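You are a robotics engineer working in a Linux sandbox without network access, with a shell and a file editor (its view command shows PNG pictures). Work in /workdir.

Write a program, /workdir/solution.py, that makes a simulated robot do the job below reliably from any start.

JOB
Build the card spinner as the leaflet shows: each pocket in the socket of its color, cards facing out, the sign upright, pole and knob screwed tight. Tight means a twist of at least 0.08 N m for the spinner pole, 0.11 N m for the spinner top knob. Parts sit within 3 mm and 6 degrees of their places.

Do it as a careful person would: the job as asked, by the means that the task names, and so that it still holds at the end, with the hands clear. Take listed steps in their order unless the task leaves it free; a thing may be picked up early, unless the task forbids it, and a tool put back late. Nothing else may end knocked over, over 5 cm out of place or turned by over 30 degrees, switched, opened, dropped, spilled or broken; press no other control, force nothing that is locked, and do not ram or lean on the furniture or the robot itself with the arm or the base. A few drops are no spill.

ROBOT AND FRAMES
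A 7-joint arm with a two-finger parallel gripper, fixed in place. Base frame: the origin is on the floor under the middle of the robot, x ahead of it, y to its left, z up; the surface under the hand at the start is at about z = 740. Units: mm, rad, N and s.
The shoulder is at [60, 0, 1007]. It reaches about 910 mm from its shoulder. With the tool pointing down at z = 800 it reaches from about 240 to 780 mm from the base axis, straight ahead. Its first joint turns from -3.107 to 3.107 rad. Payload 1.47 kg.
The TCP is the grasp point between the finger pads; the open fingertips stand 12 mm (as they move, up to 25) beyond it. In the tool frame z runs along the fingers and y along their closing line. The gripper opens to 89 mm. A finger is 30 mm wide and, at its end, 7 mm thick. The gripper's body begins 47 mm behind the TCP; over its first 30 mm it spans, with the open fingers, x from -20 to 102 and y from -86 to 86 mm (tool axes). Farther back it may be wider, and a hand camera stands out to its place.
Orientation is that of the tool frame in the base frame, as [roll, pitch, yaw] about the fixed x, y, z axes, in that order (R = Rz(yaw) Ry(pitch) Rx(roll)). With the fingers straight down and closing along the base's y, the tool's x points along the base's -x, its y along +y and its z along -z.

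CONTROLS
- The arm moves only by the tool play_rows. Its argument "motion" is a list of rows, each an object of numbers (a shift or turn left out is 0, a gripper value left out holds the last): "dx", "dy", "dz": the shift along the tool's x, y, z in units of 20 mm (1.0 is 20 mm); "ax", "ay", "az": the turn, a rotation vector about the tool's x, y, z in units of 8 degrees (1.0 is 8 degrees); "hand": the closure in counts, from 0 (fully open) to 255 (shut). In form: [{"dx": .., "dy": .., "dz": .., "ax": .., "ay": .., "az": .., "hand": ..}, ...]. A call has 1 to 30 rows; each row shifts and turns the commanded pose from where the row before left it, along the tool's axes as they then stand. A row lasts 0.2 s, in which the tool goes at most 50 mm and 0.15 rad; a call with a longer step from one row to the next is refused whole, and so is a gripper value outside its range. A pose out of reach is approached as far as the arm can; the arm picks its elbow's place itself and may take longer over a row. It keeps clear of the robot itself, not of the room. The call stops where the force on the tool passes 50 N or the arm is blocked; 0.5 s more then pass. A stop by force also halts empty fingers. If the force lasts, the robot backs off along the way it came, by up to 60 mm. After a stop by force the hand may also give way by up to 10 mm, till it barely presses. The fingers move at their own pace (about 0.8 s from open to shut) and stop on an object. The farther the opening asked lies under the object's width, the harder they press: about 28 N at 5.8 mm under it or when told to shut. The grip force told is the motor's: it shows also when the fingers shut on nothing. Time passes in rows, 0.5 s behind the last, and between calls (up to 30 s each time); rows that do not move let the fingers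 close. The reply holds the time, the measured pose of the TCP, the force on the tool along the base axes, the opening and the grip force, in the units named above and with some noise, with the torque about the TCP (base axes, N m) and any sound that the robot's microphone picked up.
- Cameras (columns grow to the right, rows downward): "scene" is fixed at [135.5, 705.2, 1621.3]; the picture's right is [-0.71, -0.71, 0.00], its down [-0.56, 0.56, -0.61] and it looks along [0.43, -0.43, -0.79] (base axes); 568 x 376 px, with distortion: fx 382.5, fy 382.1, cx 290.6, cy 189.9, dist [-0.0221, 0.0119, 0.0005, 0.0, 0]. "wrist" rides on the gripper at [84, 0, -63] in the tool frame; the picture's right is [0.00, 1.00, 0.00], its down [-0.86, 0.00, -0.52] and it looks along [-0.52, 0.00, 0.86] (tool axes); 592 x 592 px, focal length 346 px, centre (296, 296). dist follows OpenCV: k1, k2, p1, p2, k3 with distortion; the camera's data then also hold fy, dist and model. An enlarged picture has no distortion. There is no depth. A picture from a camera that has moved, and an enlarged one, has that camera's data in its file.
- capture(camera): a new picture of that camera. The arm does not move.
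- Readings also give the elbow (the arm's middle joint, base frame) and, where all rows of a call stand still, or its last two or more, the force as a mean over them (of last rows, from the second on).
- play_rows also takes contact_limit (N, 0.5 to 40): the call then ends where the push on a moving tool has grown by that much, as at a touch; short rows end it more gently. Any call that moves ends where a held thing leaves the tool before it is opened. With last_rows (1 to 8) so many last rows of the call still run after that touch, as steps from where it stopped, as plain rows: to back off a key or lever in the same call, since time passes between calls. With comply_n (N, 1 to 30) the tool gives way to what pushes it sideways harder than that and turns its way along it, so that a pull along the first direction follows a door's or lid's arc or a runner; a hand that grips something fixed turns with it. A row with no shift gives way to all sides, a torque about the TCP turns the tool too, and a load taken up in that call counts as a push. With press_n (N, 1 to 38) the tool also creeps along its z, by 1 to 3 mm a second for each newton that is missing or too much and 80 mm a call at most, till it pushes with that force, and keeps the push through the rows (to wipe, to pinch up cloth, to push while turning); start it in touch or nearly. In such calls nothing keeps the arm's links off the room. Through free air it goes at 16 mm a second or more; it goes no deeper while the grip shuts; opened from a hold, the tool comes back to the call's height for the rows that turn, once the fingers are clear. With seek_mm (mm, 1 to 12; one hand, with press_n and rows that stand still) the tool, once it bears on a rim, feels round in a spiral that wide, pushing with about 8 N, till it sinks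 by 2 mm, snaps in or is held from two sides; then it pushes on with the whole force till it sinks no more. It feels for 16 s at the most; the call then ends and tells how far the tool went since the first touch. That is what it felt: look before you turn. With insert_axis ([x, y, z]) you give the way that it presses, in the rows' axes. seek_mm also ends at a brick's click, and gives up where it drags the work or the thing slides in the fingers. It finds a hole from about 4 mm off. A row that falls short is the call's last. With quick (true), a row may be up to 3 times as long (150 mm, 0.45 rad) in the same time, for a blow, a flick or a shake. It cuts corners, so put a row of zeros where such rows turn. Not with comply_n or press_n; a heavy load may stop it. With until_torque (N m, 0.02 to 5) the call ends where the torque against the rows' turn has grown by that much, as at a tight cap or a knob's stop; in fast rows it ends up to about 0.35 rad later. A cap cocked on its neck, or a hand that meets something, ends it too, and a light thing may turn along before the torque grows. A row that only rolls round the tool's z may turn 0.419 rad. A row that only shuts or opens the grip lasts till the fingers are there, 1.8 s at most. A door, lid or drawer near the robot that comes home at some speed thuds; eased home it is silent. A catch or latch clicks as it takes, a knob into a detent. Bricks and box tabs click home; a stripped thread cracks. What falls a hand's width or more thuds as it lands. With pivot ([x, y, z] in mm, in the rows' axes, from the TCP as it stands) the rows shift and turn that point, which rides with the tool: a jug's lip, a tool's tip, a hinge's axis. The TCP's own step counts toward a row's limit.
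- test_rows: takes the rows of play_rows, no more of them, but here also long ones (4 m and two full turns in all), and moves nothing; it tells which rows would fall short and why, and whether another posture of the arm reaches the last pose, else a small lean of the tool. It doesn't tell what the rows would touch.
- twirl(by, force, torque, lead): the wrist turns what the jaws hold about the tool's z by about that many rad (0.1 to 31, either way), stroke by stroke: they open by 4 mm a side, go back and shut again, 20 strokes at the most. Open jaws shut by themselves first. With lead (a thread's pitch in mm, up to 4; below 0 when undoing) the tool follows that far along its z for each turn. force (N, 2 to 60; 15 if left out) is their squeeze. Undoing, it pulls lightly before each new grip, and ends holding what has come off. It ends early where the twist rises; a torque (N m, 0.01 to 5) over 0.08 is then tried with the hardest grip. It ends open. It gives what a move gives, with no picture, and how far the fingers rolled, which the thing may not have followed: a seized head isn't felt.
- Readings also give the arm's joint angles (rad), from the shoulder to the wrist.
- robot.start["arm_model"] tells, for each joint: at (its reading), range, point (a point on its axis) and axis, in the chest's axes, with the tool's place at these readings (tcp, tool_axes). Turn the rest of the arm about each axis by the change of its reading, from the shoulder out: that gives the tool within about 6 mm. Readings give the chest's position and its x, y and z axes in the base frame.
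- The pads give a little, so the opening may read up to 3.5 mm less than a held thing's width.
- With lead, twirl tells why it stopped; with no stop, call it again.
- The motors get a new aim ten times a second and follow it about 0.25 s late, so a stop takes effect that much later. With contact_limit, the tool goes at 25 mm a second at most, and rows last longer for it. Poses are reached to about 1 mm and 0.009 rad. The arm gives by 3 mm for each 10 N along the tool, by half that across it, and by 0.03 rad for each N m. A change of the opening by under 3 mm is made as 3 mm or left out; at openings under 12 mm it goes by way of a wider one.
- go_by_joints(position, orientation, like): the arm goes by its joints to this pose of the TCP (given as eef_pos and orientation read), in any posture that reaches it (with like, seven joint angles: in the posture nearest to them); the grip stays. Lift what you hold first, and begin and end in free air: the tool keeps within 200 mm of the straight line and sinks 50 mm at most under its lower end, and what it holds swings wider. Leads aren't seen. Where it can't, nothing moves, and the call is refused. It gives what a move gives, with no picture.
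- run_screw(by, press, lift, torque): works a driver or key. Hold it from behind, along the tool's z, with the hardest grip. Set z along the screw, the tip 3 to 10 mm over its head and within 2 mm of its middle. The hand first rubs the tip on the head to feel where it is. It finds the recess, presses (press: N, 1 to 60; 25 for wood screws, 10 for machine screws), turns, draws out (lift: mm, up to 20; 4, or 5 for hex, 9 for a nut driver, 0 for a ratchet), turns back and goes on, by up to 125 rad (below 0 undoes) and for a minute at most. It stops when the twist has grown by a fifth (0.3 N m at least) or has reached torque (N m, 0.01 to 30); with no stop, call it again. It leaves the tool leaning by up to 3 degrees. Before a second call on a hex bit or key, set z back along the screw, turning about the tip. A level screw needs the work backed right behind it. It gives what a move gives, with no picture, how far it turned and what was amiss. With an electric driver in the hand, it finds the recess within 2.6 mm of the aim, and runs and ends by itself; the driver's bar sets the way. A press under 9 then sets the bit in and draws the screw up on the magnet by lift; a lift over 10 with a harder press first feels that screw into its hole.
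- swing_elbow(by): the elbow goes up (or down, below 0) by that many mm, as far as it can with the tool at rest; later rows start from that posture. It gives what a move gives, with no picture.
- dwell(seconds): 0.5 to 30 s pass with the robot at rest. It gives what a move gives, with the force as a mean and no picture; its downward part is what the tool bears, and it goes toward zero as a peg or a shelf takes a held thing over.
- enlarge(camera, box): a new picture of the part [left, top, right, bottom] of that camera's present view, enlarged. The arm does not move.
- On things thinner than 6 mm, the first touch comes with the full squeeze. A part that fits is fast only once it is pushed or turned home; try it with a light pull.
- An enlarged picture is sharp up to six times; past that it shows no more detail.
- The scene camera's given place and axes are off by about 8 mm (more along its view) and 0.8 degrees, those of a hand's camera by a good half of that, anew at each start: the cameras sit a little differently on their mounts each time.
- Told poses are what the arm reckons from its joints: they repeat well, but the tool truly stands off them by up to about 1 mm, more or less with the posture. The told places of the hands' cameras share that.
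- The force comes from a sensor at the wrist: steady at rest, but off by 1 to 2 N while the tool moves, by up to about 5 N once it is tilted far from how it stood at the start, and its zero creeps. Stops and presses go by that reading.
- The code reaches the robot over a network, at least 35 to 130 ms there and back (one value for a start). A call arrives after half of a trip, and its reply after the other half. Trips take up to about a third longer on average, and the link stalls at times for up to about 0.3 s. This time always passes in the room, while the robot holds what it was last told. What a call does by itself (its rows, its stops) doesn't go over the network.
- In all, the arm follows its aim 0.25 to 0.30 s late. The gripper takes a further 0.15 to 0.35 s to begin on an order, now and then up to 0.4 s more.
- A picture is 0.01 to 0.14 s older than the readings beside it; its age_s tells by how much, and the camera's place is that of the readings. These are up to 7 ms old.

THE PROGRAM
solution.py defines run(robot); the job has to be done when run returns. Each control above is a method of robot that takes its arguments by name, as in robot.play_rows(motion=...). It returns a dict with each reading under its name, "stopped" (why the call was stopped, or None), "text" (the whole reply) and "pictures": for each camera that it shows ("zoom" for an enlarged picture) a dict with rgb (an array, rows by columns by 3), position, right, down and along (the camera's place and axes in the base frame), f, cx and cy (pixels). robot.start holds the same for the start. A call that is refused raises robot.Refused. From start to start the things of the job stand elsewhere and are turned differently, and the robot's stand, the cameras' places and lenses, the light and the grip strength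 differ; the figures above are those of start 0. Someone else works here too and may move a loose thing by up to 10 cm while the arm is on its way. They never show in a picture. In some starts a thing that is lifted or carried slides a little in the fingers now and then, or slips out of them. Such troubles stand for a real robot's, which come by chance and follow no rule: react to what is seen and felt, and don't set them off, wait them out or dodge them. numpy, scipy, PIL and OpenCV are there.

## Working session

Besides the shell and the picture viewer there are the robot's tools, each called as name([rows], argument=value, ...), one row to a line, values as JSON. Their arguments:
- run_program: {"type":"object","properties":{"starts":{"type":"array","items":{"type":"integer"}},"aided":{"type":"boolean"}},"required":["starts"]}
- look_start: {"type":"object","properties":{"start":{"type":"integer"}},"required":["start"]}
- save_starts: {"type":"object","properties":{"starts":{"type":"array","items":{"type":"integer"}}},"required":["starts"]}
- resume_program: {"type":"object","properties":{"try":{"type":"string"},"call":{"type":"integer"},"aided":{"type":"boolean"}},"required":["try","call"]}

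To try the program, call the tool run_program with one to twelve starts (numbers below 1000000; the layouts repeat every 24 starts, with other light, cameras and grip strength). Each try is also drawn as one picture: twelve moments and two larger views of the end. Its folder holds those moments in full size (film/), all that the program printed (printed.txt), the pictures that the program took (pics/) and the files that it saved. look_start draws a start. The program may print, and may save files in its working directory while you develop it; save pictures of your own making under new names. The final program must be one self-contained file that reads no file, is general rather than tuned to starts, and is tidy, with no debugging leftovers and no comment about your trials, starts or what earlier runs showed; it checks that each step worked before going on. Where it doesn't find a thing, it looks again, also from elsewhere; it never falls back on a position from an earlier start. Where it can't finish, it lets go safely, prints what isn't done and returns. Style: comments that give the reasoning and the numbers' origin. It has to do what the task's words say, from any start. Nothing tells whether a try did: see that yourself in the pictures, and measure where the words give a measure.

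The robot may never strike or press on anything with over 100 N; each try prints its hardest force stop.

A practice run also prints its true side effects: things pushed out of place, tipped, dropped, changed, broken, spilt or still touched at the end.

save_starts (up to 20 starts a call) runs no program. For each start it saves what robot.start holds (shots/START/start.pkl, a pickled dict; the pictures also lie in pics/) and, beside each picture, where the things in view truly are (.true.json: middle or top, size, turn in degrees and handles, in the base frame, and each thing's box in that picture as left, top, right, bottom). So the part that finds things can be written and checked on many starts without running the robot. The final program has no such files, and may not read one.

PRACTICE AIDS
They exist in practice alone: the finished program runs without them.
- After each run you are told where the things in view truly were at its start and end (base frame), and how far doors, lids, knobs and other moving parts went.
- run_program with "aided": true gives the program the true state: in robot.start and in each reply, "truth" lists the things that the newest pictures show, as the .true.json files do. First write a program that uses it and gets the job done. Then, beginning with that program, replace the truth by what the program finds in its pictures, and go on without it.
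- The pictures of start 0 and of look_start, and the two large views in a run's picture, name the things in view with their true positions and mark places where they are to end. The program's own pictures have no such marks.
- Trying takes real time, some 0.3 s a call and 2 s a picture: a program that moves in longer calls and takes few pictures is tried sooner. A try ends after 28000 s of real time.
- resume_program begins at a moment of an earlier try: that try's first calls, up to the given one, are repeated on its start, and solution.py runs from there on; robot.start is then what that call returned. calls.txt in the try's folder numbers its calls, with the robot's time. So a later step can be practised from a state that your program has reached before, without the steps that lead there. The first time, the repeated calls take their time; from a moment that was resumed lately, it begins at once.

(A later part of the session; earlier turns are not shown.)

```bash
cd /workdir && f(){ grep -v "^  aim\|^  spinner\|^  seated\|^  refine .* True" $1 | cut -c1-180; }; echo "#### 141"; f runs/018_start141/out.txt | grep -B8 -A14 "^red pocket: it slipped"; echo "#### 128"; f runs/018_start128/out.txt | grep -A12 "DROPPED yellow";  f runs/018_start128/out.txt | grep -A30 "DROPPED blue"; echo "#### 132"; f runs/018_start132/out.txt | grep -B3 -A8 "DROPPED yellow"
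```

```text
#### 141
== red pocket #454 t747 cpu 137
  search blue pocket 3 views ['1.04', '0.66', '0.50'] err [-0.5 -1.2  0. ] tilt 90/90 yaw 29.3/29 #466 t763
  search blue pocket 5 views ['1.09', '0.52', '0.49'] err [-0.3 -0.9  0. ] tilt 90/90 yaw 29.0/29 #473 t773
  find blue pocket True #473 t773
  lower left -0.5 drift [-0.3  0.1] F [ 0.2 -0.6  0.2]  #482 t792
  took red pocket o 68.0 held [ 1.67  0.5  74.16] err [ 0.3  0.3 -0.1] tilt 0/0 yaw -89.5/-90 lean -0 q [-0.42  0.85  0.52  1.32 -0.44  1.09 -3.  ] #486 t795
      TRUTH moved spinner top knob [652.0, -206.0, 763.0] -> [649.0, -220.0, 763.0] yaw -118.0 tilt 72
      #488 go_by_joints [711.4, -26.3, 1023.9] F [-0.5, 0.4, -0.7] o 46.9 ['heard: thud', 'stopped: the held thing left the tool; the commanded pose is now the measured one']
red pocket: it slipped out of the fingers
      TRUTH moved spinner top knob [649.0, -220.0, 763.0] -> [640.0, -223.0, 763.0] yaw -133.0 tilt 89
== yellow pocket #489 t800 cpu 148
  search yellow pocket 2 views ['1.10', '0.53'] err [ 0.  -0.6  0. ] tilt 90/90 yaw 153.8/154 #501 t816
  search red pocket 3 views ['0.82', '0.61', '0.61'] err [  2.3  -3.3 -11.1] tilt 90/90 yaw 47.1/46 #511 t828
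  search red pocket 5 views ['0.71', '0.59', '0.49'] err [ -0.7  -1.  -10.8] tilt 90/90 yaw 47.0/46 #519 t839
  search red pocket 5 views ['0.74', '0.56', '0.48'] err [  0.1  -1.4 -10.9] tilt 90/90 yaw 47.4/46 #527 t853
  search red pocket 5 views ['0.53'] err [106.  294.6  53.7] tilt 0/90 yaw 57.8/46 #535 t868
  search red pocket 6 views ['0.74', '0.51', '0.48'] err [  0.3  -1.3 -11.1] tilt 90/90 yaw 47.1/46 #547 t884
  search red pocket 6 views ['0.62'] err [106.8 295.7  58.7] tilt 0/90 yaw 57.6/46 #560 t909
  find red pocket False #560 t909
  lower left -0.4 drift [-0.1 -0.1] F [-0.2  0.3  0.4]  #572 t926
  took yellow pocket o 68.0 held [-62.22   0.04  38.16] err [-0.2  0.   0.1] tilt 90/90 yaw 153.8/154 lean -19 q [-0.29  0.01  0.01  2.7   0.77  0.5   1.05] #576 t930
  hold 1.19 (was 1.17) shift [ 0.1  0.1 -0. ] turn 0.1 err [-0.3 -0.4  0.1] tilt 0/0 yaw 152.4/152 #581 t936
  lower left 9.9 drift [-0.4 -0.2] F [ 0.3 -0.8  0. ] touch #583 t940
#### 128
  DROPPED yellow pocket #290 t518
yellow pocket: it slipped out of the fingers
== green pocket #292 t520 cpu 88
  search yellow pocket 3 views ['0.51'] err [197.2 126.5 815.8] tilt 0/90 yaw -25.0/-130 #303 t534
  search yellow pocket 6 views ['0.42'] err [197.4 127.4 819.8] tilt 0/90 yaw -25.6/-130 #315 t551
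  search yellow pocket 6 views ['0.49'] err [197.4 126.7 814.8] tilt 0/90 yaw -25.7/-130 #328 t570
  find yellow pocket False #328 t570
  lower left -0.4 drift [-0.1 -0.6] F [-0.1  0.1  0.3]  #339 t588
  took green pocket o 68.0 held [ 6.49  0.23 73.73] err [ 0.4  0.9 -0.2] tilt 0/0 yaw -90.9/-91 lean -5 q [-0.2   0.75 -0.06  1.4   0.07  0.91  2.87] #343 t591
  hold 1.13 (was 1.11) shift [-0.2  0.1  0. ] turn 0.4 err [ 0.1  0.6 -0.4] tilt 0/0 yaw 64.5/64 #348 t598
  hold 1.12 (was 1.08) shift [-0.1 -0.3 -0.1] turn 0.2 err [-0.2  0.9 -0.4] tilt 0/1 yaw 65.2/65 #351 t600
  lower left -0.7 drift [-0.6  1. ] F [-0.8 -0.1  0.4] touch #356 t606
  confirmed green pocket err [-0.7  0.3  0.8] tilt 0/1 yaw 65.8/65 #361 t611
  DROPPED blue pocket #384 t641
blue pocket: it slipped out of the fingers
== red pocket #386 t644 cpu 94
  search blue pocket 3 views ['0.47'] err [515.6  22.4 753.8] tilt 0/90 yaw 155.5/32 #397 t658
  search blue pocket 6 views ['0.48'] err [515.5  22.9 753.8] tilt 0/90 yaw 154.4/32 #409 t674
  search blue pocket 6 views ['0.49'] err [515.8  21.8 753.7] tilt 1/90 yaw 156.1/32 #422 t693
  find blue pocket False #422 t693
  lower left -0.2 drift [ 0.2 -0.7] F [-0.2  0.1  0.3]  #430 t705
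  took red pocket o 68.0 held [ 6.83 -0.22 73.93] err [ 0.3  0.8 -0.3] tilt 0/0 yaw -91.0/-91 lean -5 q [-0.39  0.74  0.42  1.49 -0.35  0.89 -2.99] #434 t709
  hold 1.18 (was 0.80) shift [ 0.3 -0.  -4. ] turn 0.1 err [-0.3  0.8 -0.9] tilt 0/0 yaw -114.1/-114 #439 t715
  hold 1.17 (was 1.17) shift [-0.   0.1 -0. ] turn 0.3 err [-0.3  0.8 -0.2] tilt 0/0 yaw -114.6/-115 #442 t717
  lower left -0.7 drift [ 0.2 -0.4] F [0.2 0.  1.4] touch #447 t723
  confirmed red pocket err [-1.7  1.  -0.2] tilt 0/0 yaw -114.9/-115 #452 t728
== yellow pocket #452 t728 cpu 98
  search yellow pocket 3 views ['0.48'] err [196.4 126.5 814.8] tilt 0/90 yaw -24.3/-130 #463 t742
  search yellow pocket 6 views ['0.49'] err [197.2 126.6 814.8] tilt 0/90 yaw -25.2/-130 #474 t756
  find yellow pocket False #474 t756
yellow pocket: it isn't to be seen
== blue pocket #475 t758 cpu 99
  search blue pocket 3 views ['0.47'] err [515.2  22.9 753.8] tilt 0/90 yaw 155.1/32 #485 t770
  search blue pocket 6 views ['0.47'] err [515.2  22.2 753.7] tilt 1/90 yaw 156.5/32 #496 t784
  find blue pocket False #496 t784
blue pocket: it isn't to be seen
== yellow pocket #497 t786 cpu 100
  search yellow pocket 3 views ['0.50'] err [196.3 126.1 813.8] tilt 0/90 yaw -24.0/-130 #507 t799
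  search yellow pocket 6 views ['0.49'] err [197.3 126.7 813.8] tilt 0/90 yaw -24.8/-130 #518 t812
  find yellow pocket False #518 t812
yellow pocket: it isn't to be seen
== blue pocket #519 t814 cpu 101
  search blue pocket 3 views ['0.48'] err [515.3  22.9 754.8] tilt 0/90 yaw 155.0/32 #529 t825
  search blue pocket 6 views ['0.47'] err [515.3  22.2 752.8] tilt 1/90 yaw 156.2/32 #540 t839
#### 132
  took yellow pocket o 68.0 held [ 6.26  0.24 74.29] err [ 0.5  0.2 -0.5] tilt 1/0 yaw -90.3/-90 lean -5 q [ 0.75  0.47 -0.73  2.03  0.47  0.71  2.88] #235 t423
      #241 play_rows [438.8, 344.3, 914.0] F [0.5, 0.3, 0.1] o 84.0 ['heard: thud']
      #242 play_rows [438.7, 344.3, 913.9] F [0.6, 0.5, 0.2] o 84.0 ['heard: thud, thud']
  DROPPED yellow pocket #244 t438
yellow pocket: it slipped out of the fingers
== green pocket #246 t441 cpu 71
  search yellow pocket 3 views ['0.55'] err [1285.6 -169.9  823.8] tilt 0/90 yaw 151.2/-57 #258 t453
  search yellow pocket 6 views ['0.54'] err [1286.3 -170.2  813.8] tilt 0/90 yaw 152.9/-57 #269 t466
  search yellow pocket 6 views ['0.54'] err [1285.7 -170.6  816.7] tilt 0/90 yaw 151.8/-57 #282 t484
  find yellow pocket False #282 t484
  lower left -0.2 drift [0.4 0. ] F [0.1 0.1 0.1]  #293 t501
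  took green pocket o 68.0 held [ 6.16  0.52 73.99] err [ 1.2  0.5 -0.3] tilt 0/0 yaw -90.2/-90 lean -5 q [-0.18  0.74 -0.04  1.42  0.06  0.89  2.89] #298 t505
```

```bash
cd /workdir && f(){ grep -v "^  aim\|^  spinner\|^  seated\|^  refine .* True" $1 | cut -c1-180; };  echo "#### 133"; f runs/018_start133/out.txt | grep -A12 "DROPPED top"
```

```text
#### 133
  DROPPED top knob #754 t1130
top knob: it slipped out of the fingers
== top knob #756 t1132 cpu 179
  search top knob 3 views ['0.75', '0.71', '0.64'] err [287.6 976.    8.9] tilt 73/90 #767 t1145
  search top knob 5 views ['0.75', '0.51', '0.42'] err [287.6 976.    8.9] tilt 73/90 #777 t1161
  search top knob 5 views ['0.62', '0.40'] err [-139.   557.5   -0.1] tilt 73/90 #789 t1176
  search top knob 4 views ['0.72', '0.66', '0.60'] err [-71.6 240.8   9.1] tilt 90/90 #795 t1187
  search top knob 6 views ['0.61', '0.54', '0.48'] err [-69.7 281.9   8.9] tilt 73/90 #808 t1208
  search top knob 6 views ['0.59', '0.54', '0.54'] err [326.7 763.2  -0.1] tilt 73/90 #821 t1238
  find top knob False #821 t1238
top knob: it isn't to be seen
== top knob #822 t1251 cpu 217
  search top knob 3 views ['0.70', '0.64', '0.63'] err [-139.4  622.4   -0.1] tilt 73/90 #832 t1263
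```

```bash
cd /workdir && cat mk.sh && wc -l src/*.py && ls runs | tail -20 && cat src/h_job.py
```

```text
#!/bin/bash
cd /workdir; cat src/*.py > solution.py; [ "$1" = final ] || cat dev/tail.py "$@" >> solution.py; python3 -c "exec(compile(open('solution.py').read(),'solution.py','exec'))" && wc -l solution.py
   76 src/a_head.py
  179 src/b_arm.py
  284 src/c_solids.py
  179 src/d_view.py
  123 src/e_fit.py
  311 src/f_bench.py
  251 src/g_plan.py
  522 src/h_job.py
 1925 total
015_start101
015_start103
015_start104
015_start107
015_start117
015_start119
015_start97
015_start99
016_start129
016_start130
016_start131
016_start141
017_start128
017_start130
017_start132
017_start141
018_start128
018_start132
018_start133
018_start141


# ---------------------------------------------------------------- the job

ATTEMPTS = 6
PITCH = 1.25         # of both threads (M8)
FOOT_REACH = 662.0   # farther from the shoulder, the hand can't stand upright over the far socket


class Builder:
    def __init__(self, robot):
        self.robot, self.arm = robot, Arm(robot)
        self.mount, self.tint = np.zeros(6), None
        self.part = self.in_hand = None  # what the hand holds, and its pose in the tool's frame
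        self.last_down = None            # the way down, in that frame, when the hold was last seen
        first = self.view_of(robot.start)
        self.bench = Bench(find_mat([first]))
        self.planner = Planner(self.arm, self.bench)
        self.first_view = first

    # ---- looking

    def view_of(self, reply):
        return View(reply["pictures"]["wrist"], hand_at(self.arm.p, self.arm.R, self.arm.opening)[:2], self.mount)

    def look(self):
        self.arm.rest()  # the arm follows late, and a picture may be older than its readings
        view = self.view_of(self.robot.capture(camera="wrist"))
        if self.tint is not None:
            self.judge_grey(view)
        return view

    def judge_grey(self, view):
        """The colour cast stays as it is, but each picture is exposed anew: the mat is the reference."""
        spots = self.bench.mat.to_world(block(np.arange(-190, 200, 20), np.arange(-390, 400, 20), [0]))
        spots = spots[view.sees(spots, self.bench.things())]
        light = sample(view.log, view.project(spots)[None]) if len(spots) > 20 else view.log
        view.grey = self.tint + np.median(light.mean(-1))

    def overview(self, y):
        """A picture straight down from 390 above the mat, which shows its whole depth."""
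        eye = self.bench.mat.to_world(np.array([-80, y, 390]))
        out = self.arm.outward(eye)
        R = hand_axes(out + 0.6 * wrap(heading(self.bench.mat.R[:, 0]) - out), CAMERA_TILT)
        self.travel(eye - R @ CAMERA, R)
        return self.look()

    def overviews(self):
        return [self.overview(y) for y in (-260, 0, 260)]

    def look_around(self, point, turns=(-1.1, 1.1), height=160):
        """Pictures of a place from several sides, as far as there is room, with the hand's shadow beside it."""
        views, yaws = [], []
        for wanted in self.arm.outward(point) + np.array(turns):
            for aside, rise in itertools.product((0, 0.5, -0.5, 1, -1), range(height, height + 150, 20)):
                R = hand_axes(wanted + aside)
                p = self.arm.within_reach(point + 50 * R[:, 0] + rise * UP, R)
                if (all(abs(wrap(wanted + aside - yaw)) > 0.9 for yaw in yaws)
                        and self.planner.room(p, R, self.arm.opening, self.bench.things()) > 25
                        and self.planner.route(p, R)):
                    self.travel(p, R)
                    views.append(self.look())
                    yaws.append(wanted + aside)
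                    break
        return views

    def get_bearings(self):
        """Finds the mat and, from its grid, how the camera truly sits; then finds the parts."""
        arm, bench = self.arm, self.bench
        home = bench.mat.to_world(np.array([-130, 0, 300]))
        arm.move(home)
        arm.sweep(home, hand_axes(arm.outward(home), 0.3))
        wide = [self.overview(0)]
        bench.mat = find_mat([self.first_view, *wide])
        wide += [self.overview(-260), self.overview(260)]
        bench.mat = find_mat(wide)
        close = []
        for y in (110, -30, 230):
            spot = bench.mat.to_world(np.array([-50, y, 185]))
            for yaw, lean in ((2, 0), (0, -0.4), (-2, 0), (0, 0.4)):
                self.travel(spot, hand_axes(arm.outward(spot) + yaw, lean))
                close.append(self.look())
            self.mount, height, _, share = calibrate(wide + close)
            if share > 0.65:
                break
        else:
            raise Setback("the camera can't be calibrated on the mat's grid")
        for view in wide:
            view.remount(self.mount)
        mat = find_mat(wide)
        mat.p[2] = height
        bench.mat = fit(mat, wide, [], np.array([15, 15, 0.01, 1e-5, 1e-5, 0.003]), spreads=(10, 8, 6, 4, 3, 2, 1.5))
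        self.tint = np.mean([view.grey - view.grey.mean() for view in wide], 0)
        # The large parts come first, so that they are known to hide the small ones.
        for part in (FOOT, TURNTABLE, *POCKETS, HOLDER, RING, DRUM, PLATE, COLLAR, KNOB):
            if not bench.locate(part, wide):
                bench.missing.add(part)

    def examine(self, part):
        """Looks closely at a loose part and tries it there in every stance. Returns whether it was seen."""
        point = self.bench.loose[part].middle
        return self.bench.locate(part, self.look_around(point), point, 60) > 0

    def find(self, part):
        """Looks for a part all over the table, and then from more sides where it may be hidden."""
        bench, best = self.bench, 0
        last = bench.loose.pop(part, None)
        bench.missing.discard(part)
        wide = self.overviews()
        places = [(thing, 60, (-1.1, 1.1), 160) for score, thing in bench.search(part, wide)[:3] if score > GONE]
        places += [(thing, 220, (-2.2, 0, 2.2), 200) for thing in (last, bench.spinner) if thing]
        for thing, reach, turns, height in places:
            views = wide + self.look_around(thing.middle, turns, height)
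            # Short of a good match the best one is worth a try, since the fingers will tell.
            best = bench.locate(part, views, thing.middle, reach, best or STILL_THERE + 0.05) or best
            if best > CLEAR:
                break
        return best > 0

    # ---- moving

    def travel(self, p, R):
        """Goes up, across and down."""
        arm = self.arm
        stops = self.planner.route(p, R, self.in_hand, self.part)
        if not stops:
            raise Setback("no way there is free")
        for k, (at, axes) in enumerate([*stops, (arm.within_reach(p, R), R)]):
            way, twist = np.linalg.norm(at - arm.aim_p), np.linalg.norm(turn_of(axes @ arm.aim_R.T))
            if way < 0.3 and twist < 0.003:
                continue
            across = 0 < k < len(stops) and (twist > 0.2 or np.linalg.norm((at - arm.aim_p)[:2]) > 100)
            stopped = arm.sweep(at, axes) if across else arm.move(at, axes)
            self.check_grip()
            if stopped and (stopped != "out of reach" or np.linalg.norm(arm.p - at) > 10):
                raise Setback("the arm stopped on its way: " + stopped)

    def rise(self, by):
        self.arm.move(self.arm.within_reach(self.arm.aim_p + by * UP, self.arm.aim_R), step=20)

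    def lower(self, by, limit=4):
        """Feels its way straight down, till the push has grown by the limit (N)."""
        self.arm.move(self.arm.aim_p - by * UP, step=4, contact_limit=limit)
        self.check_grip()

    def poise(self, p, R):
        self.arm.move(p, R, step=15)
        self.arm.settle(p, R)

    # ---- taking

    @property
    def load(self):
        return self.in_hand.carried_to(self.arm.p, self.arm.R)

    def check_grip(self):
        """The pads give, so the opening may read 3.5 under a part's width; much less means empty jaws."""
        if self.part and self.arm.opening < self.part.width - 6:
            self.bench.loose[self.part] = self.bench.set_down(self.load)
            self.bench.missing.add(self.part)
            self.part = self.in_hand = None
            raise Setback("it slipped out of the fingers")

    def goals(self, part, thing):
        """The lists of goals for a part, from the most useful down: its seat, upright, on its side."""
        if part is FOOT:
            yield [(0, Thing(part.shape, self.site(), about_z(yaw)), 0) for yaw in YAWS], False
            return
        yield self.planner.seats(part), True
        yield self.planner.parkings(part, thing.middle, [UPRIGHT]), False
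        yield self.planner.parkings(part, thing.middle, part.lying), False

    def choose_grasp(self, part):
        for goals, is_seat in self.goals(part, self.bench.loose[part]):
            grasp = self.planner.transfer(part, goals, is_seat and part.twist > 0)
            if grasp:
                return grasp
        return None

    def shove(self, part):
        """Pushes a part that can't be gripped where it lies."""
        push = self.planner.push(part)
        if not push:
            raise Setback("there is no room to grip it or to push it")
        p, R, shift = push
        above = self.depth_of_grasp(part, p, R) + 25
        self.arm.set_fingers(0)
        self.travel(p + above * UP, R)
        self.bench.missing.add(part)
        self.lower(above)
        if self.arm.p[2] - p[2] < 2.5:
            self.arm.move(p + shift, step=4, contact_limit=6)
        self.rise(above)
        self.arm.set_fingers(wide_of(part, 8))

    def approach(self, part):
        """Brings the hand over the part, looking twice on the way since it may be moved meanwhile."""
        arm, bench = self.arm, self.bench
        views, last = [], None
        for _ in range(10):
            for lost in sorted(bench.missing | {part} - {*bench.loose}, key=lambda lost: lost is part):
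                if not self.find(lost) and lost is part:
                    raise Setback("it isn't to be seen")
                last = None
            grasp = self.choose_grasp(part)
            if not grasp:
                self.shove(part)
                continue
            p, R = grasp
            if not last or np.linalg.norm(p - last[0]) > 15 or np.linalg.norm(turn_of(R @ last[1].T)) > 0.3:
                views = []
            if len(views) == 2:
                return p, R
            last = p, R
            self.travel(p + (self.depth_of_grasp(part, p, R) + (45 if views else 140)) * UP, R)
            views.append(self.look())
            before = bench.loose[part]
            bench.review(views[-1])
            if np.linalg.norm(bench.loose[part].middle - before.middle) > 6:
                views = views[-1:]
            if part not in bench.missing and not bench.refine(part, views):
                bench.missing.add(part)
        raise Setback("it doesn't stay in place")

    def depth_of_grasp(self, part, p, R):
        """How far the fingertips go below the part's top."""
        return self.bench.loose[part].heights[1] - hand_at(p, R, part.width)[0].heights[0]

    def take(self, part):
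        arm = self.arm
        arm.set_fingers(wide_of(part, 8))
        p, R = self.approach(part)
        self.poise(p + (self.depth_of_grasp(part, p, R) + 5) * UP, R)
        self.lower(arm.p[2] - p[2], limit=5)
        self.bench.missing.add(part)  # till the fingers prove the pictures right
        if arm.p[2] - p[2] > 2.5:
            raise Setback("the fingers met something on the way down")
        arm.settle(p, R, within=0.6, tries=2)
        arm.set_fingers(0)
        arm.rest()
        if abs(arm.opening - part.width + 1) > 4:
            raise Setback("the fingers didn't close on it")
        self.bench.missing.discard(part)
        # Closing has squared the part to the pads and centred it between them.
        held = held_as(part, self.bench.loose.pop(part), arm.p, arm.R)
        closing = held.R[:, 0] if part.socket is not None else unit(Y - held.R[:, 2] * held.R[1, 2])
        held = held.moved(rotation=swing(closing, np.sign(closing[1]) * Y))
        self.part, self.in_hand = part, held.moved(-held.to_world(np.mean(part.span) * UP)[1] * Y)
        # While it still stands, its height is known, so one picture tells the rest of the hold.
        held = fit(self.load, [self.look()], [], np.array([1, 1, 0.1, 0.01, 0.01, 0.01]), spreads=WIDE)
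        self.in_hand, self.last_down = held.seen_from(arm.p, arm.R), -arm.R[2]

    def check_hold(self):
        """Looks whether the part has slid between the pads. Returns the picture."""
        arm, view, load = self.arm, self.look(), self.load
        self.check_grip()
        # Its weight draws it down, however the hand leant at the time. The turntable may turn as well.
        swung = angle_between(arm.R @ self.last_down, -UP)
        downs = unit(np.linspace(-UP, arm.R @ self.last_down, int(swung / 0.15) + 1))
        slides = (np.arange(-6, 45)[:, None, None] * downs).reshape(-1, 3)
        turns = np.radians(np.arange(-20, 21, 4)) if self.part is TURNTABLE else [0]
        slid = best_pose(load, [view], [], turns, slides)
        slid = fit(slid, [view], [], np.array([0.3 + swung, 0.3 + swung, 2, 0.02, 0.02, 0.03]), spreads=WIDE)
        firm = fit(load, [view], [], np.array([0.2, 0.2, 0.1, 0.01, 0.01, 0.005]))
        held = slid if likeness(slid, [view], []) > likeness(firm, [view], []) + 0.12 else firm
        self.in_hand, self.last_down = held.seen_from(arm.p, arm.R), -arm.R[2]
        view.hand = [*view.hand, held]
        return view

    # ---- putting

    def open_hand(self):
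        part = self.part
        self.bench.loose[part] = self.load
        self.part = self.in_hand = None
        self.arm.set_fingers(wide_of(part, 6))
        self.arm.rest()

    def draw_off(self, part):
        self.rise(max(self.depth_of_grasp(part, self.arm.p, self.arm.R), part.entry - part.seat) + 25)

    def release(self):
        """Opens the hand and draws it up off the part, which is then loose."""
        part = self.part
        self.open_hand()
        self.draw_off(part)

    def put_down(self, goals):
        """Sets the held part on the mat. Returns False if none of the goals suits the hold."""
        # From above, the spot is seen to be free and the hold to be the same; else it is chosen anew.
        for look in (True, False):
            goal = self.planner.place(self.part, self.in_hand, goals)[1]
            if not goal:
                return False
            p, R = tool_for(self.in_hand, goal)
            self.travel(p + (45 if look else 25) * UP, R)
            if look:
                self.bench.review(self.check_hold())
        self.lower(35, limit=2.5)
        part = self.part
        self.release()
        self.bench.loose[part] = self.bench.levelled(part, self.bench.loose[part])
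        return True

    def line_up(self, part):
        """Looks at the hold and the spinner from two heights. Returns the tool's pose for the seat, or None."""
        bench, views = self.bench, []
        slide = part.entry - part.seat
        # The turntable hides the foot unless it is held aside; a pocket first stays above the others.
        for aside, gap in ((80 * (part is TURNTABLE), 55 if part.socket is None else 95), (0, 32), (0, 0)):
            goal = self.planner.place(part, self.in_hand, self.planner.seats(part))[1]
            if not goal:
                return None
            p, R = tool_for(self.in_hand, goal)
            if not gap:
                return p, R
            self.travel(p + (slide + gap) * UP - aside * unit(R[:, 0] * [1, 1, 0]), R)
            views.append(self.check_hold())
            if in_sight(bench.spinner, views[-1], []) > 0.15:
                if not bench.follow_spinner(views):
                    raise Setback("the spinner isn't where it was")
                bench.take_aim(part, views[-1])

    def above_seat(self):
        """How far the held part still is from its seat, or from the start of its thread."""
        return self.load.p[2] - self.bench.seat_of(self.part).p[2] - self.part.thread

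    def is_caught(self):
        """Whether the held part resists a light pull, as it does once it is in its thread."""
        arm, start = self.arm, self.arm.p
        # The spinner weighs up to 20 N, so this doesn't lift it.
        arm.move(start + 5 * UP, step=1, contact_limit=6)
        self.check_grip()
        caught = arm.p[2] - start[2] < 3
        if caught:
            arm.move(arm.aim_p + (start - arm.p) * UP)
        return caught

    def start_thread(self):
        """Turns the part about its own axis under a light push, and back again unless it has caught."""
        arm = self.arm
        arm.play(orbit(arm.aim_p, arm.aim_R, self.load.p, FIRST_TURN), press_n=4, insert_axis=(-arm.R[2]).tolist())
        if self.is_caught():
            return True
        arm.play(orbit(arm.aim_p, arm.aim_R, self.load.p, -FIRST_TURN))
        return False

    def push_home(self, part):
        """Lowers the part gently, then more firmly past a rim, then feeling round for the hole."""
        for limit, seek in ((4, False), (8, False), (4, True), (4, True)):
            if seek:
                self.arm.rest(3, press_n=8, seek_mm=4, insert_axis=(-self.arm.R[2]).tolist())
            # A picture hardly tells how high the knob hangs in the hand, so a thread is judged by feel.
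            self.lower(self.above_seat() + (12 if part.thread else 5), limit)
            if part.thread and self.start_thread():
                return True
            if part.thread or self.above_seat() > 1.5:
                self.check_hold()
            if not part.thread and self.above_seat() < 1.5:
                return self.above_seat() > -4
            if self.above_seat() > part.entry - part.seat + (12 if part.thread else 3):
                break
        return False

    def insert(self, part):
        """Brings the part onto its seat, or into its thread. Returns False if the hold won't do."""
        slide = part.entry - part.seat
        if part.thread and np.linalg.norm(self.load.p - self.bench.seat_of(part).p) < 15 and self.is_caught():
            return True
        for _ in range(2):
            seat = self.line_up(part)
            if not seat:
                break
            self.poise(seat[0] + (slide + 10) * UP, seat[1])
            if self.push_home(part):
                return True
            self.rise(slide - self.above_seat() + 25)
            self.check_grip()
        return False

    def screw(self, part):
        """Brings the open hand upright onto the part's axis and twirls it. Returns whether it came tight."""
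        arm, bench = self.arm, self.bench
        thing = Thing(part.shape, bench.seat_of(part).p + part.thread * UP)
        R = hand_axes(heading(arm.R[:, 1]) + np.pi / 2)
        self.poise(self.planner.pad_place(part, thing, R)[1], R)
        # Off the axis, the turning jaws would shove the spinner about.
        thing = fit(thing, [self.look()], bench.things(part), np.array([1, 1, 0.1, 0.003, 0.003, 0.001]), spreads=WIDE)
        self.poise(self.planner.pad_place(part, thing, R)[1], R)
        bench.loose[part] = thing.moved(-part.thread * UP)
        left = 2 * np.pi * part.thread / PITCH
        while left > -15:
            reply = arm.do("twirl", by=min(max(left, 0) + 6, 31), force=15, torque=part.twist, lead=PITCH)
            if "rose to the torque" in reply["text"]:
                return True
            left -= max(reply["fingers rolled"], 3)
        return False

    def confirm(self, part):
        """Counts the part as built in if the pictures show it on its seat."""
        bench = self.bench
        bench.join(part)
        for pictures in (lambda: [self.look()], lambda: self.look_around(bench.seat_of(part).middle, height=120)):
            views = pictures()
            if bench.follow_spinner(views) and bench.is_seated(part, views):
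                return
        bench.strike_off(part)
        raise Setback("it isn't seen on its seat")

    # ---- the steps

    def site(self):
        """The nearest place for the foot that is in reach and leaves room for the turntable."""
        bench, foot = self.bench, self.bench.loose[FOOT]
        spots = foot.p + lattice(X, Y, 150, 2)
        free = np.min([t.shape.distance(t.to_local(spots + 5 * UP)) - (95 if t.heights[1] > foot.p[2] + 22 else 76)
                       for t in bench.things(FOOT)], 0)
        reach = np.linalg.norm((spots - self.arm.shoulder)[:, :2], axis=1)
        on_mat = (abs(bench.mat.to_local(spots)[:, :2]) < [160, 350]).all(1)
        good = (free > 0) & on_mat & (reach > 330) & (reach < FOOT_REACH)
        return spots[np.argmin(np.linalg.norm(spots - foot.p, axis=1) + 1000 * ~good)]

    def set_foot(self):
        """The spinner is built where the foot stands, if it can be. At 16 N the foot is slid, not lifted."""
        bench = self.bench
        for _ in range(3):
            site = self.site()
            if np.linalg.norm(site - bench.loose[FOOT].p) < 8:
                break
            self.take(FOOT)
            self.arm.move(self.arm.aim_p + (site - self.load.p) * [1, 1, 0], step=4, contact_limit=25)
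            self.release()
            if not self.examine(FOOT):
                bench.missing.add(FOOT)
                raise Setback("it isn't where it was put")
        bench.join(FOOT)

    def install(self, part):
        """Takes the part to its seat, by way of the mat as long as it can't be held the right way."""
        bench = self.bench
        known = part in bench.loose and part not in bench.missing
        if not (known and (bench.is_plain(part) or self.examine(part)) or self.find(part)):
            raise Setback("it isn't to be seen")
        if part is FOOT:
            return self.set_foot()
        if not part.thread and np.linalg.norm(bench.loose[part].p - bench.seat_of(part).p) < 3:
            return self.confirm(part)
        for _ in range(5):
            self.take(part)
            if self.insert(part):
                self.open_hand()
                tight = not part.thread or self.screw(part)
                self.draw_off(part)
                if not tight:
                    raise Setback("it didn't screw tight at its seat")
                return self.confirm(part)
            self.park()
        raise Setback("it can't be held the right way")

    def park(self):
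        part, near = self.part, self.load.middle
        if not (self.put_down(self.planner.parkings(part, near, [UPRIGHT]))
                or self.put_down(self.planner.parkings(part, near, part.lying))
                or self.put_down(self.planner.let_downs(part, self.in_hand, near))):
            raise Setback("there is no place to put it down")

    def let_go(self):
        """After a setback: whatever is held goes back on the mat, and the open hand goes up."""
        arm = self.arm
        try:
            if self.part:
                self.park()
        except Setback:
            if self.part:
                self.lower(self.load.heights[0] - self.bench.mat.p[2] + 10)
                self.bench.missing.add(self.part)
                self.release()
        if arm.reply["finger_force"] > 5:
            arm.set_fingers(min(arm.opening + 16, 85))
        self.rise(max(self.bench.mat.p[2] + 160 - arm.p[2], 30))

    def inspect(self):
        """A last look from all sides at the pockets, the only parts that the screws don't hold."""
        bench = self.bench
        views = self.look_around(bench.spinner.p + 70 * UP, (-2.1, 0, 2.1), 200)
        bench.follow_spinner(views)
        amiss = [part for part in POCKETS if not bench.is_seated(part, views)]
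        for part in amiss:
            bench.strike_off(part)
        if amiss:
            raise Setback("a pocket isn't on its seat")

    def undone(self):
        return [part for part in STEPS if part not in self.bench.built]

    def build(self):
        self.get_bearings()
        setbacks = collections.Counter()
        while max(setbacks.values(), default=0) < ATTEMPTS:
            due = self.undone()[:1]
            # The pockets' order is free, and taking the others first makes room round an awkward one.
            if due and due[0] in POCKETS:
                due = sorted((part for part in self.undone() if part in POCKETS), key=lambda part: setbacks[part.name])
            step = due[0].name if due else "last look"
            try:
                if not due:
                    return self.inspect()
                self.install(due[0])
            except (Setback, self.robot.Refused) as why:
                print(f"{step}: {why}")
                setbacks[step] += 1
                self.let_go()


def run(robot):
    builder = Builder(robot)
    try:
        builder.build()
    except (Setback, robot.Refused) as why:
        print("Stopped:", why)
    undone = ", ".join(part.name for part in builder.undone())
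    print("Not done: " + undone if undone else "The spinner is built.")
```

```bash
cd /workdir && cat src/f_bench.py
```

```text
# ---------------------------------------------------------------- what is on the table

X, Y = np.eye(3)[:2]
RESTING = np.array([4, 4, 0.3, 0.005, 0.005, 0.15])   # slack of a fit that keeps a thing level
PROPPED = np.array([5, 5, 5, 0.2, 0.2, 0.2])          # and of one that lets it lean on something
WIDE = (5, 4, 3, 3, 2.5, 2, 1.5, 1, 1)                # px within which a fit looks for edges, round by round
# Limits of likeness(): a thing at its true pose scores 1 to 1.4, a bare spot about 0.3.
GONE, STILL_THERE, FOUND, CLEAR, SURE = 0.55, 0.7, 0.85, 0.95, 1.05


def likeness(thing, views, others):
    share, length = edge_support(thing, views, others)
    return share * length / (length + 20) + 0.5 * paint_support(thing, views, others)[0]


def sheen(pole, views, others):
    """Steel has no colour of its own, but it stands out from the mat and, unlike the mat's rim, it ends.

    This is about 0.55 for the pole and under 0.3 elsewhere.
    """
    shifts = np.outer([0, -110, 110], pole.R[:, 2])
    within, *beyond = paint_support(Thing(POLE_ON_MAT, pole.p, pole.R), views, others, shifts)
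    return within - max(beyond)


def in_sight(thing, view, others):
    """The share of the thing's near side that the view would show."""
    points = thing.to_world(thing.shape.skin[:120])
    near = ~thing.shape.hides(thing.shape.skin[:120], thing.to_local(view.eye))
    return view.sees(points[near], others).mean()


def reads_upside_down(drum, views, others):
    """The pale lettering's small letters lie 7 to 15 above the drum's underside, where they pale it by 0.14."""
    low, gains = np.concatenate([lathe((24, z)) @ about_z(z).T for z in np.arange(7, 15, 0.25)]), []
    for view in views:
        both = drum.to_world(np.stack([low, low * [1, 1, -1] + 34 * UP]))
        facing = (unit(low * [1, 1, 0]) @ drum.R.T * unit(view.eye - both)).sum(-1) > 0.25
        seen = (facing & [view.sees(points, others) for points in both]).all(0)
        red, green, _ = np.moveaxis(sample(view.log, view.project(both)), -1, 0)
        gains += list(np.subtract(*(green - red))[seen])
    return len(gains) > 100 and np.mean(gains) < -0.03


def find_mat(views):
    """The mat, x pointing away from the robot: the rectangle that holds most of its gridded grey."""
    lines = [grid_lines(view, 700) for view in views]
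    angle = grid_heading(np.concatenate([headings for _, headings in lines]))
    ticks = np.arange(-1300, 1300, 5.0)
    cells = np.stack(np.meshgrid(ticks, ticks, [MAT_TOP], indexing="ij"), -1)[:, :, 0] @ about_z(angle).T
    votes, seen = np.zeros((2,) + cells.shape[:2])
    for view, (uv, headings) in zip(views, lines):
        smooth = cv2.GaussianBlur(view.log, (0, 0), 2.5)
        view.grey = np.median(sample(smooth, uv[None, abs(wrap(4 * (headings - angle))) < 0.3])[0], axis=0)
        off = sample(smooth, view.project(cells)) - view.grey
        like = (abs(off.mean(-1)) < 0.25) & (np.ptp(off, axis=-1) < 0.07)
        shown = view.shows(cells) * sample(view.clear_of([]), view.project(cells))
        votes += shown * np.where(like, 1.0, -0.5)
        seen += shown
    votes /= np.maximum(seen, 1)
    # The robot stands before one of the long sides, which tells when only one end is seen.
    found = []
    for quarter in range(4):
        axes = about_z(angle + quarter * np.pi / 2)
        box = ndimage.uniform_filter(votes, (161, 85) if quarter % 2 else (85, 161))
        middle = cells[box > 0.99 * box.max()].mean(0)
        found.append((box.max() * (1 + 0.3 * np.cos(heading(middle) - heading(axes[:, 0]))), middle, axes))
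    return Thing(MAT, *max(found, key=lambda f: f[0])[1:])


class Bench:
    """The mat, the loose parts and the spinner so far, as the pictures last showed them."""

    def __init__(self, mat):
        self.mat = mat
        self.loose = {}       # part: thing
        self.missing = set()  # loose parts that were not where they had been
        self.built = []       # the parts of the spinner
        self.spinner = None   # all of them as one thing, turned as the turntable is

    def seat_of(self, part):
        return part.seated.carried_to(self.spinner.p, self.spinner.R)

    def join(self, part):
        """Counts the part as built in. The turntable sets how the spinner is turned."""
        thing = self.loose.pop(part)
        self.missing.discard(part)
        self.built.append(part)
        R = about_z(heading(thing.R[:, 0])) if part in (FOOT, TURNTABLE) else self.spinner.R
        self.spinner = Thing(assembly(*self.built), (self.spinner or thing).p, R)

    def strike_off(self, part):
        """The part is not on its seat after all."""
        self.loose[part] = self.seat_of(part)
        self.missing.add(part)
        self.built.remove(part)
        self.spinner = Thing(assembly(*self.built), self.spinner.p, self.spinner.R)

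    def things(self, but=None):
        return ([thing for part, thing in self.loose.items() if part is not but]
                + [self.seat_of(part) for part in self.built if part is not but])

    def is_plain(self, part):
        """Whether a loose part stands upright and wholly on the mat, so that a view from above will do."""
        thing = self.loose[part]
        return thing.tilt < 0.05 and self.ground(thing.to_world(thing.shape.corners)).min() == self.mat.p[2]

    def ground(self, points):
        """The height of the mat or the table under the points."""
        on_mat = (abs(self.mat.to_local(points)[..., :2]) < MAT.corners.max(0)[:2] + 2).all(-1)
        return self.mat.p[2] + np.where(on_mat, 0, MAT.corners[:, 2].min())

    def to_walls(self, points):
        """Distance to the booth's walls, and to the leaflet that leans back behind the mat."""
        x, y, z = self.mat.to_local(points).T
        return np.min([530 - abs(y), 440 - x, 0.9 * (240 + 0.5 * z - x)])

    def set_down(self, thing):
        """The thing lowered or raised onto what is under its middle."""
        level = self.ground(thing.middle)
        if self.spinner and np.linalg.norm((thing.middle - self.spinner.p)[:2]) < 75:
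            level += TURNTABLE.seat + 12 if TURNTABLE in self.built else 12
        return thing.moved((level - thing.heights[0]) * UP)

    def levelled(self, part, thing):
        """The thing in the nearest of the part's stances."""
        stance = min(part.stances, key=lambda R: self.lean_from(part, thing, R))
        up = stance[2]
        if part.is_round:
            up = about_z(heading(thing.R[2]) - heading(up)) @ up
        return self.set_down(thing.moved(rotation=swing(thing.R @ up, UP)))

    @staticmethod
    def lean_from(part, thing, stance):
        if part.is_round:
            return abs(thing.tilt - angle_between(stance[2], UP))
        return angle_between(thing.R[2], stance[2])

    def is_borne(self, part, thing):
        """Whether the thing could rest like that: on the ground or on another thing, and not in them."""
        points = thing.to_world(thing.shape.probes)
        gap = min((points[:, 2] - self.ground(points)).min(), *(thing.gap(t) + 1 for t in self.things(part)), 9)
        return abs(gap) < 3

    def rate(self, part, thing, views):
        others, lies = self.things(part), part is POLE and thing.tilt > 1
        return likeness(thing, views, others) + (0.6 * (sheen(thing, views, others) - 0.25) if lies else 0)

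    def polish(self, part, thing, views):
        """(likeness, thing) after a close fit: resting level, unless propped up fits clearly better."""
        others = self.things(part)
        if part.two_way and thing.tilt > np.pi / 2:
            thing = thing.moved(rotation=turn(np.pi * thing.R[:, 0]))
        level = fit(self.levelled(part, thing), views, others, RESTING, spreads=WIDE)
        best = self.rate(part, level, views), level
        # One view can't tell a lean from a change of distance.
        if len(views) > 1:
            propped = fit(thing, views, others, PROPPED, spreads=WIDE)
            flat = self.levelled(part, propped)
            apart = np.linalg.norm(turn_of(flat.R @ propped.R.T)) > 0.12 or abs(propped.middle - flat.middle)[2] > 4
            if apart and self.is_borne(part, propped):
                best = max(best, (self.rate(part, propped, views) - 0.05, propped), key=lambda b: b[0])
        return best

    def seeds(self, part, views, masks, around, reach):
        """The spots where the part's colour gathers outside the masking things, the strongest first."""
        cells = self.mat.to_world(np.stack(np.meshgrid(
            np.arange(-235, 245, 4.0), np.arange(-500, 500, 4.0), [0], indexing="ij"), -1)[:, :, 0])
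        cells[..., 2] += np.ptp(part.shape.corners, axis=0).min() / (2 if part.socket is None else 1)
        votes, seen = np.zeros((2,) + cells.shape[:2])
        for view in views:
            uv = view.project(cells)
            open_to_view = view.shows(cells) * sample(view.clear_of(masks), uv)
            votes += open_to_view * sample(view.paint(part.colour), uv)
            seen += open_to_view
        heat = votes / np.maximum(seen, 1)
        if part.colour == "odd":
            # The mat's rim is an odd grey too, but it runs on for far longer than a part.
            rim = np.maximum(ndimage.median_filter(heat, (1, 81)), ndimage.median_filter(heat, (81, 1)))
            heat = np.maximum(heat - rim, 0)
        heat = ndimage.gaussian_filter(heat, part.shape.radius / 9)
        if around is not None:
            heat *= np.linalg.norm((cells - around)[..., :2], axis=-1) < reach
        peaks = (heat == ndimage.maximum_filter(heat, 7)) & (heat > 0.04)
        return cells[peaks][np.argsort(-heat[peaks])][:8 if part.colour == "odd" else 4]

    def on_studs(self, part, views):
        """(likeness, thing) for the part on or over its seat, and for the pole on its peg.

        These places are hardly matched by chance, so they get a bonus.
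        """
        others, found = self.things(part), []
        if part in STEPS[1:] and part.mate in self.built:
            rises = np.outer(np.arange(part.entry - part.seat), UP)
            found.append(best_shift(self.seat_of(part), views, others, rises)[1])
        if part is POLE and HOLDER in self.loose:
            found.append(Thing(POLE.shape, self.loose[HOLDER].p + PEG_SEAT * UP))
        found = [fit(thing, views, others, RESTING * [0.3, 0.3, 0.3, 2, 2, 0.2]) for thing in found]
        return [(likeness(thing, views, others) + 0.12, thing) for thing in found]

    def search(self, part, views, around=None, reach=0):
        """(likeness, thing) for each likely spot, the best first; all over the table or around a place."""
        others, rough, found = self.things(part), [], []
        shifts = lattice(X, Y, min(30, 0.6 * part.shape.radius + 8), 3 if part.shape.radius > 25 else 2)
        stances = part.stances + part.leanings * (part.is_round and around is not None and len(views) > 1)
        shape = POLE_ON_MAT if part is POLE else part.shape
        for seed, stance in itertools.product(self.seeds(part, views, others, around, reach), stances):
            turns = 1 if part.is_round and abs(stance[2, 2]) > 0.99 else 24 if part.shape.radius > 40 else 12
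            tries = [Thing(shape, seed, about_z(2 * np.pi * k / turns) @ stance) for k in range(turns)]
            tries = [best_shift(self.set_down(t.moved(seed - t.middle)), views, others, shifts) for t in tries]
            rough += sorted(tries, key=lambda t: -t[0])[:2]
        rough = [thing for _, thing in sorted(rough, key=lambda t: -t[0])[:10]]
        if part is POLE:
            # Half a step of 15 degrees puts its ends 8 off, where a fit would cling to its highlight.
            rough = [best_pose(thing, views, others, np.radians(np.arange(-7.5, 8, 2.5)), lattice(X, Y, 9, 1.5))
                     for thing in rough]
        close = [self.polish(part, Thing(part.shape, thing.p, thing.R), views) for thing in rough]
        for score, thing in sorted(close + self.on_studs(part, views), key=lambda c: -c[0]):
            # A sliver at a picture's border matches anything.
            if (any(in_sight(thing, view, others) > 0.35 for view in views)
                    and all(np.linalg.norm(thing.middle - better.middle) > 30 for _, better in found)):
                found.append((score, thing))
        return found

    def note(self, part, thing, views):
        if part is DRUM and reads_upside_down(thing, views, self.things(part)):
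            thing = thing.moved(rotation=turn(np.pi * thing.R[:, 0]))
        self.loose[part] = thing
        self.missing.discard(part)

    def locate(self, part, views, around=None, reach=0, limit=FOUND):
        """Searches for the part and notes where it is if it scores over the limit. Returns that score, or 0."""
        for score, thing in self.search(part, views, around, reach)[:1]:
            if score > limit:
                pegged = part is HOLDER and (self.on_peg() or POLE not in [*self.loose, *self.built])
                self.note(part, thing, views)
                if pegged:
                    self.find_pole_on_peg()
                return score
        return 0

    def find_pole_on_peg(self):
        """Polished steel mirrors its surroundings, so the holder tells best where the pole stands."""
        self.loose[POLE] = Thing(POLE.shape, self.loose[HOLDER].p + PEG_SEAT * UP)

    def on_peg(self):
        return (POLE in self.loose and HOLDER in self.loose and self.loose[POLE].tilt < 0.3
                and np.linalg.norm((self.loose[POLE].p - self.loose[HOLDER].p)[:2]) < 10)

    def review(self, view):
        """Checks the loose things that the view shows well, and finds those that were moved."""
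        pegged = self.on_peg()
        for part, thing in list(self.loose.items()):
            others = self.things(part)
            if (part is POLE and pegged) or view.depth(thing.middle) > 450 or in_sight(thing, view, others) < 0.6:
                continue
            if part in self.missing or likeness(fit(thing, [view], others, RESTING), [view], others) < GONE:
                self.missing.add(part)
                self.locate(part, [view], thing.middle, 130, CLEAR)

    def refine(self, part, views):
        """Fits a loose part closely. Returns whether the views bear it out."""
        if part is POLE and self.on_peg():
            seen = self.refine(HOLDER, views)
            self.find_pole_on_peg()
            self.loose[POLE] = fit(self.loose[POLE], views, self.things(POLE), RESTING * [0.5, 0.5, 1, 2, 2, 0.1])
            return seen
        thing = fit(self.loose[part], views, self.things(part), RESTING, spreads=WIDE)
        score = likeness(thing, views, self.things(part))
        if score > STILL_THERE:
            self.note(part, thing, views)
        return score > STILL_THERE

    def follow_spinner(self, views):
        """Fits the spinner, which may have turned or been pushed. Returns whether it was seen."""
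        others = list(self.loose.values())
        slack = np.array([2, 2, 0.2, 0.001, 0.001, 0.1])
        spinner = fit(self.spinner, views, others, slack)
        if likeness(spinner, views, others) < SURE:
            turns = np.arange(36 if TURNTABLE in self.built else 1) * np.pi / 18
            tries = [best_shift(self.spinner.moved(rotation=about_z(angle)), views, others, lattice(X, Y, 120, 6))
                     for angle in turns]
            tries = [fit(t, views, others, slack * 3, spreads=(10, 8, 6, *WIDE))
                     for _, t in sorted(tries, key=lambda t: -t[0])[:5]]
            # Only the colours tell quarter turns apart, so the farther a turn, the more proof it needs.
            spinner = max([spinner, *tries], key=lambda t: likeness(t, views, others) - 0.03 * (t is not spinner)
                          - 0.06 * angle_between(t.R[:, 0], self.spinner.R[:, 0]))
        seen = likeness(spinner, views, others) > STILL_THERE
        if seen:
            self.spinner = Thing(spinner.shape, [*spinner.p[:2], self.mat.p[2]], about_z(heading(spinner.R[:, 0])))
        return seen

    def take_aim(self, part, view):
        """Shifts the spinner to where the view shows the very spot that the part enters.

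        The arm's told tilt is off by up to 0.01 rad, which shifts the spinner's wide base against its top.
        """
        mate = self.seat_of(part.mate)
        seen = fit(mate, [view], self.things(part.mate), np.array([1, 1, 0.05, 0.008, 0.008, 0.01]))
        spot = self.seat_of(part).p + (part.entry - part.seat) * UP
        self.spinner = self.spinner.moved((seen.to_world(mate.to_local(spot)) - spot) * [1, 1, 0])

    def is_seated(self, part, views):
        """Whether the views show a built part within the job's 3 mm of its seat."""
        seat, others = self.seat_of(part), self.things(part)
        seen = fit(seat, views, others, RESTING / 3)
        return (np.linalg.norm(seen.middle - seat.middle) < 3
                and not (part is DRUM and reads_upside_down(seen, views, others))
                and likeness(seen, views, others) > (0.5 if part is POLE else STILL_THERE))
```

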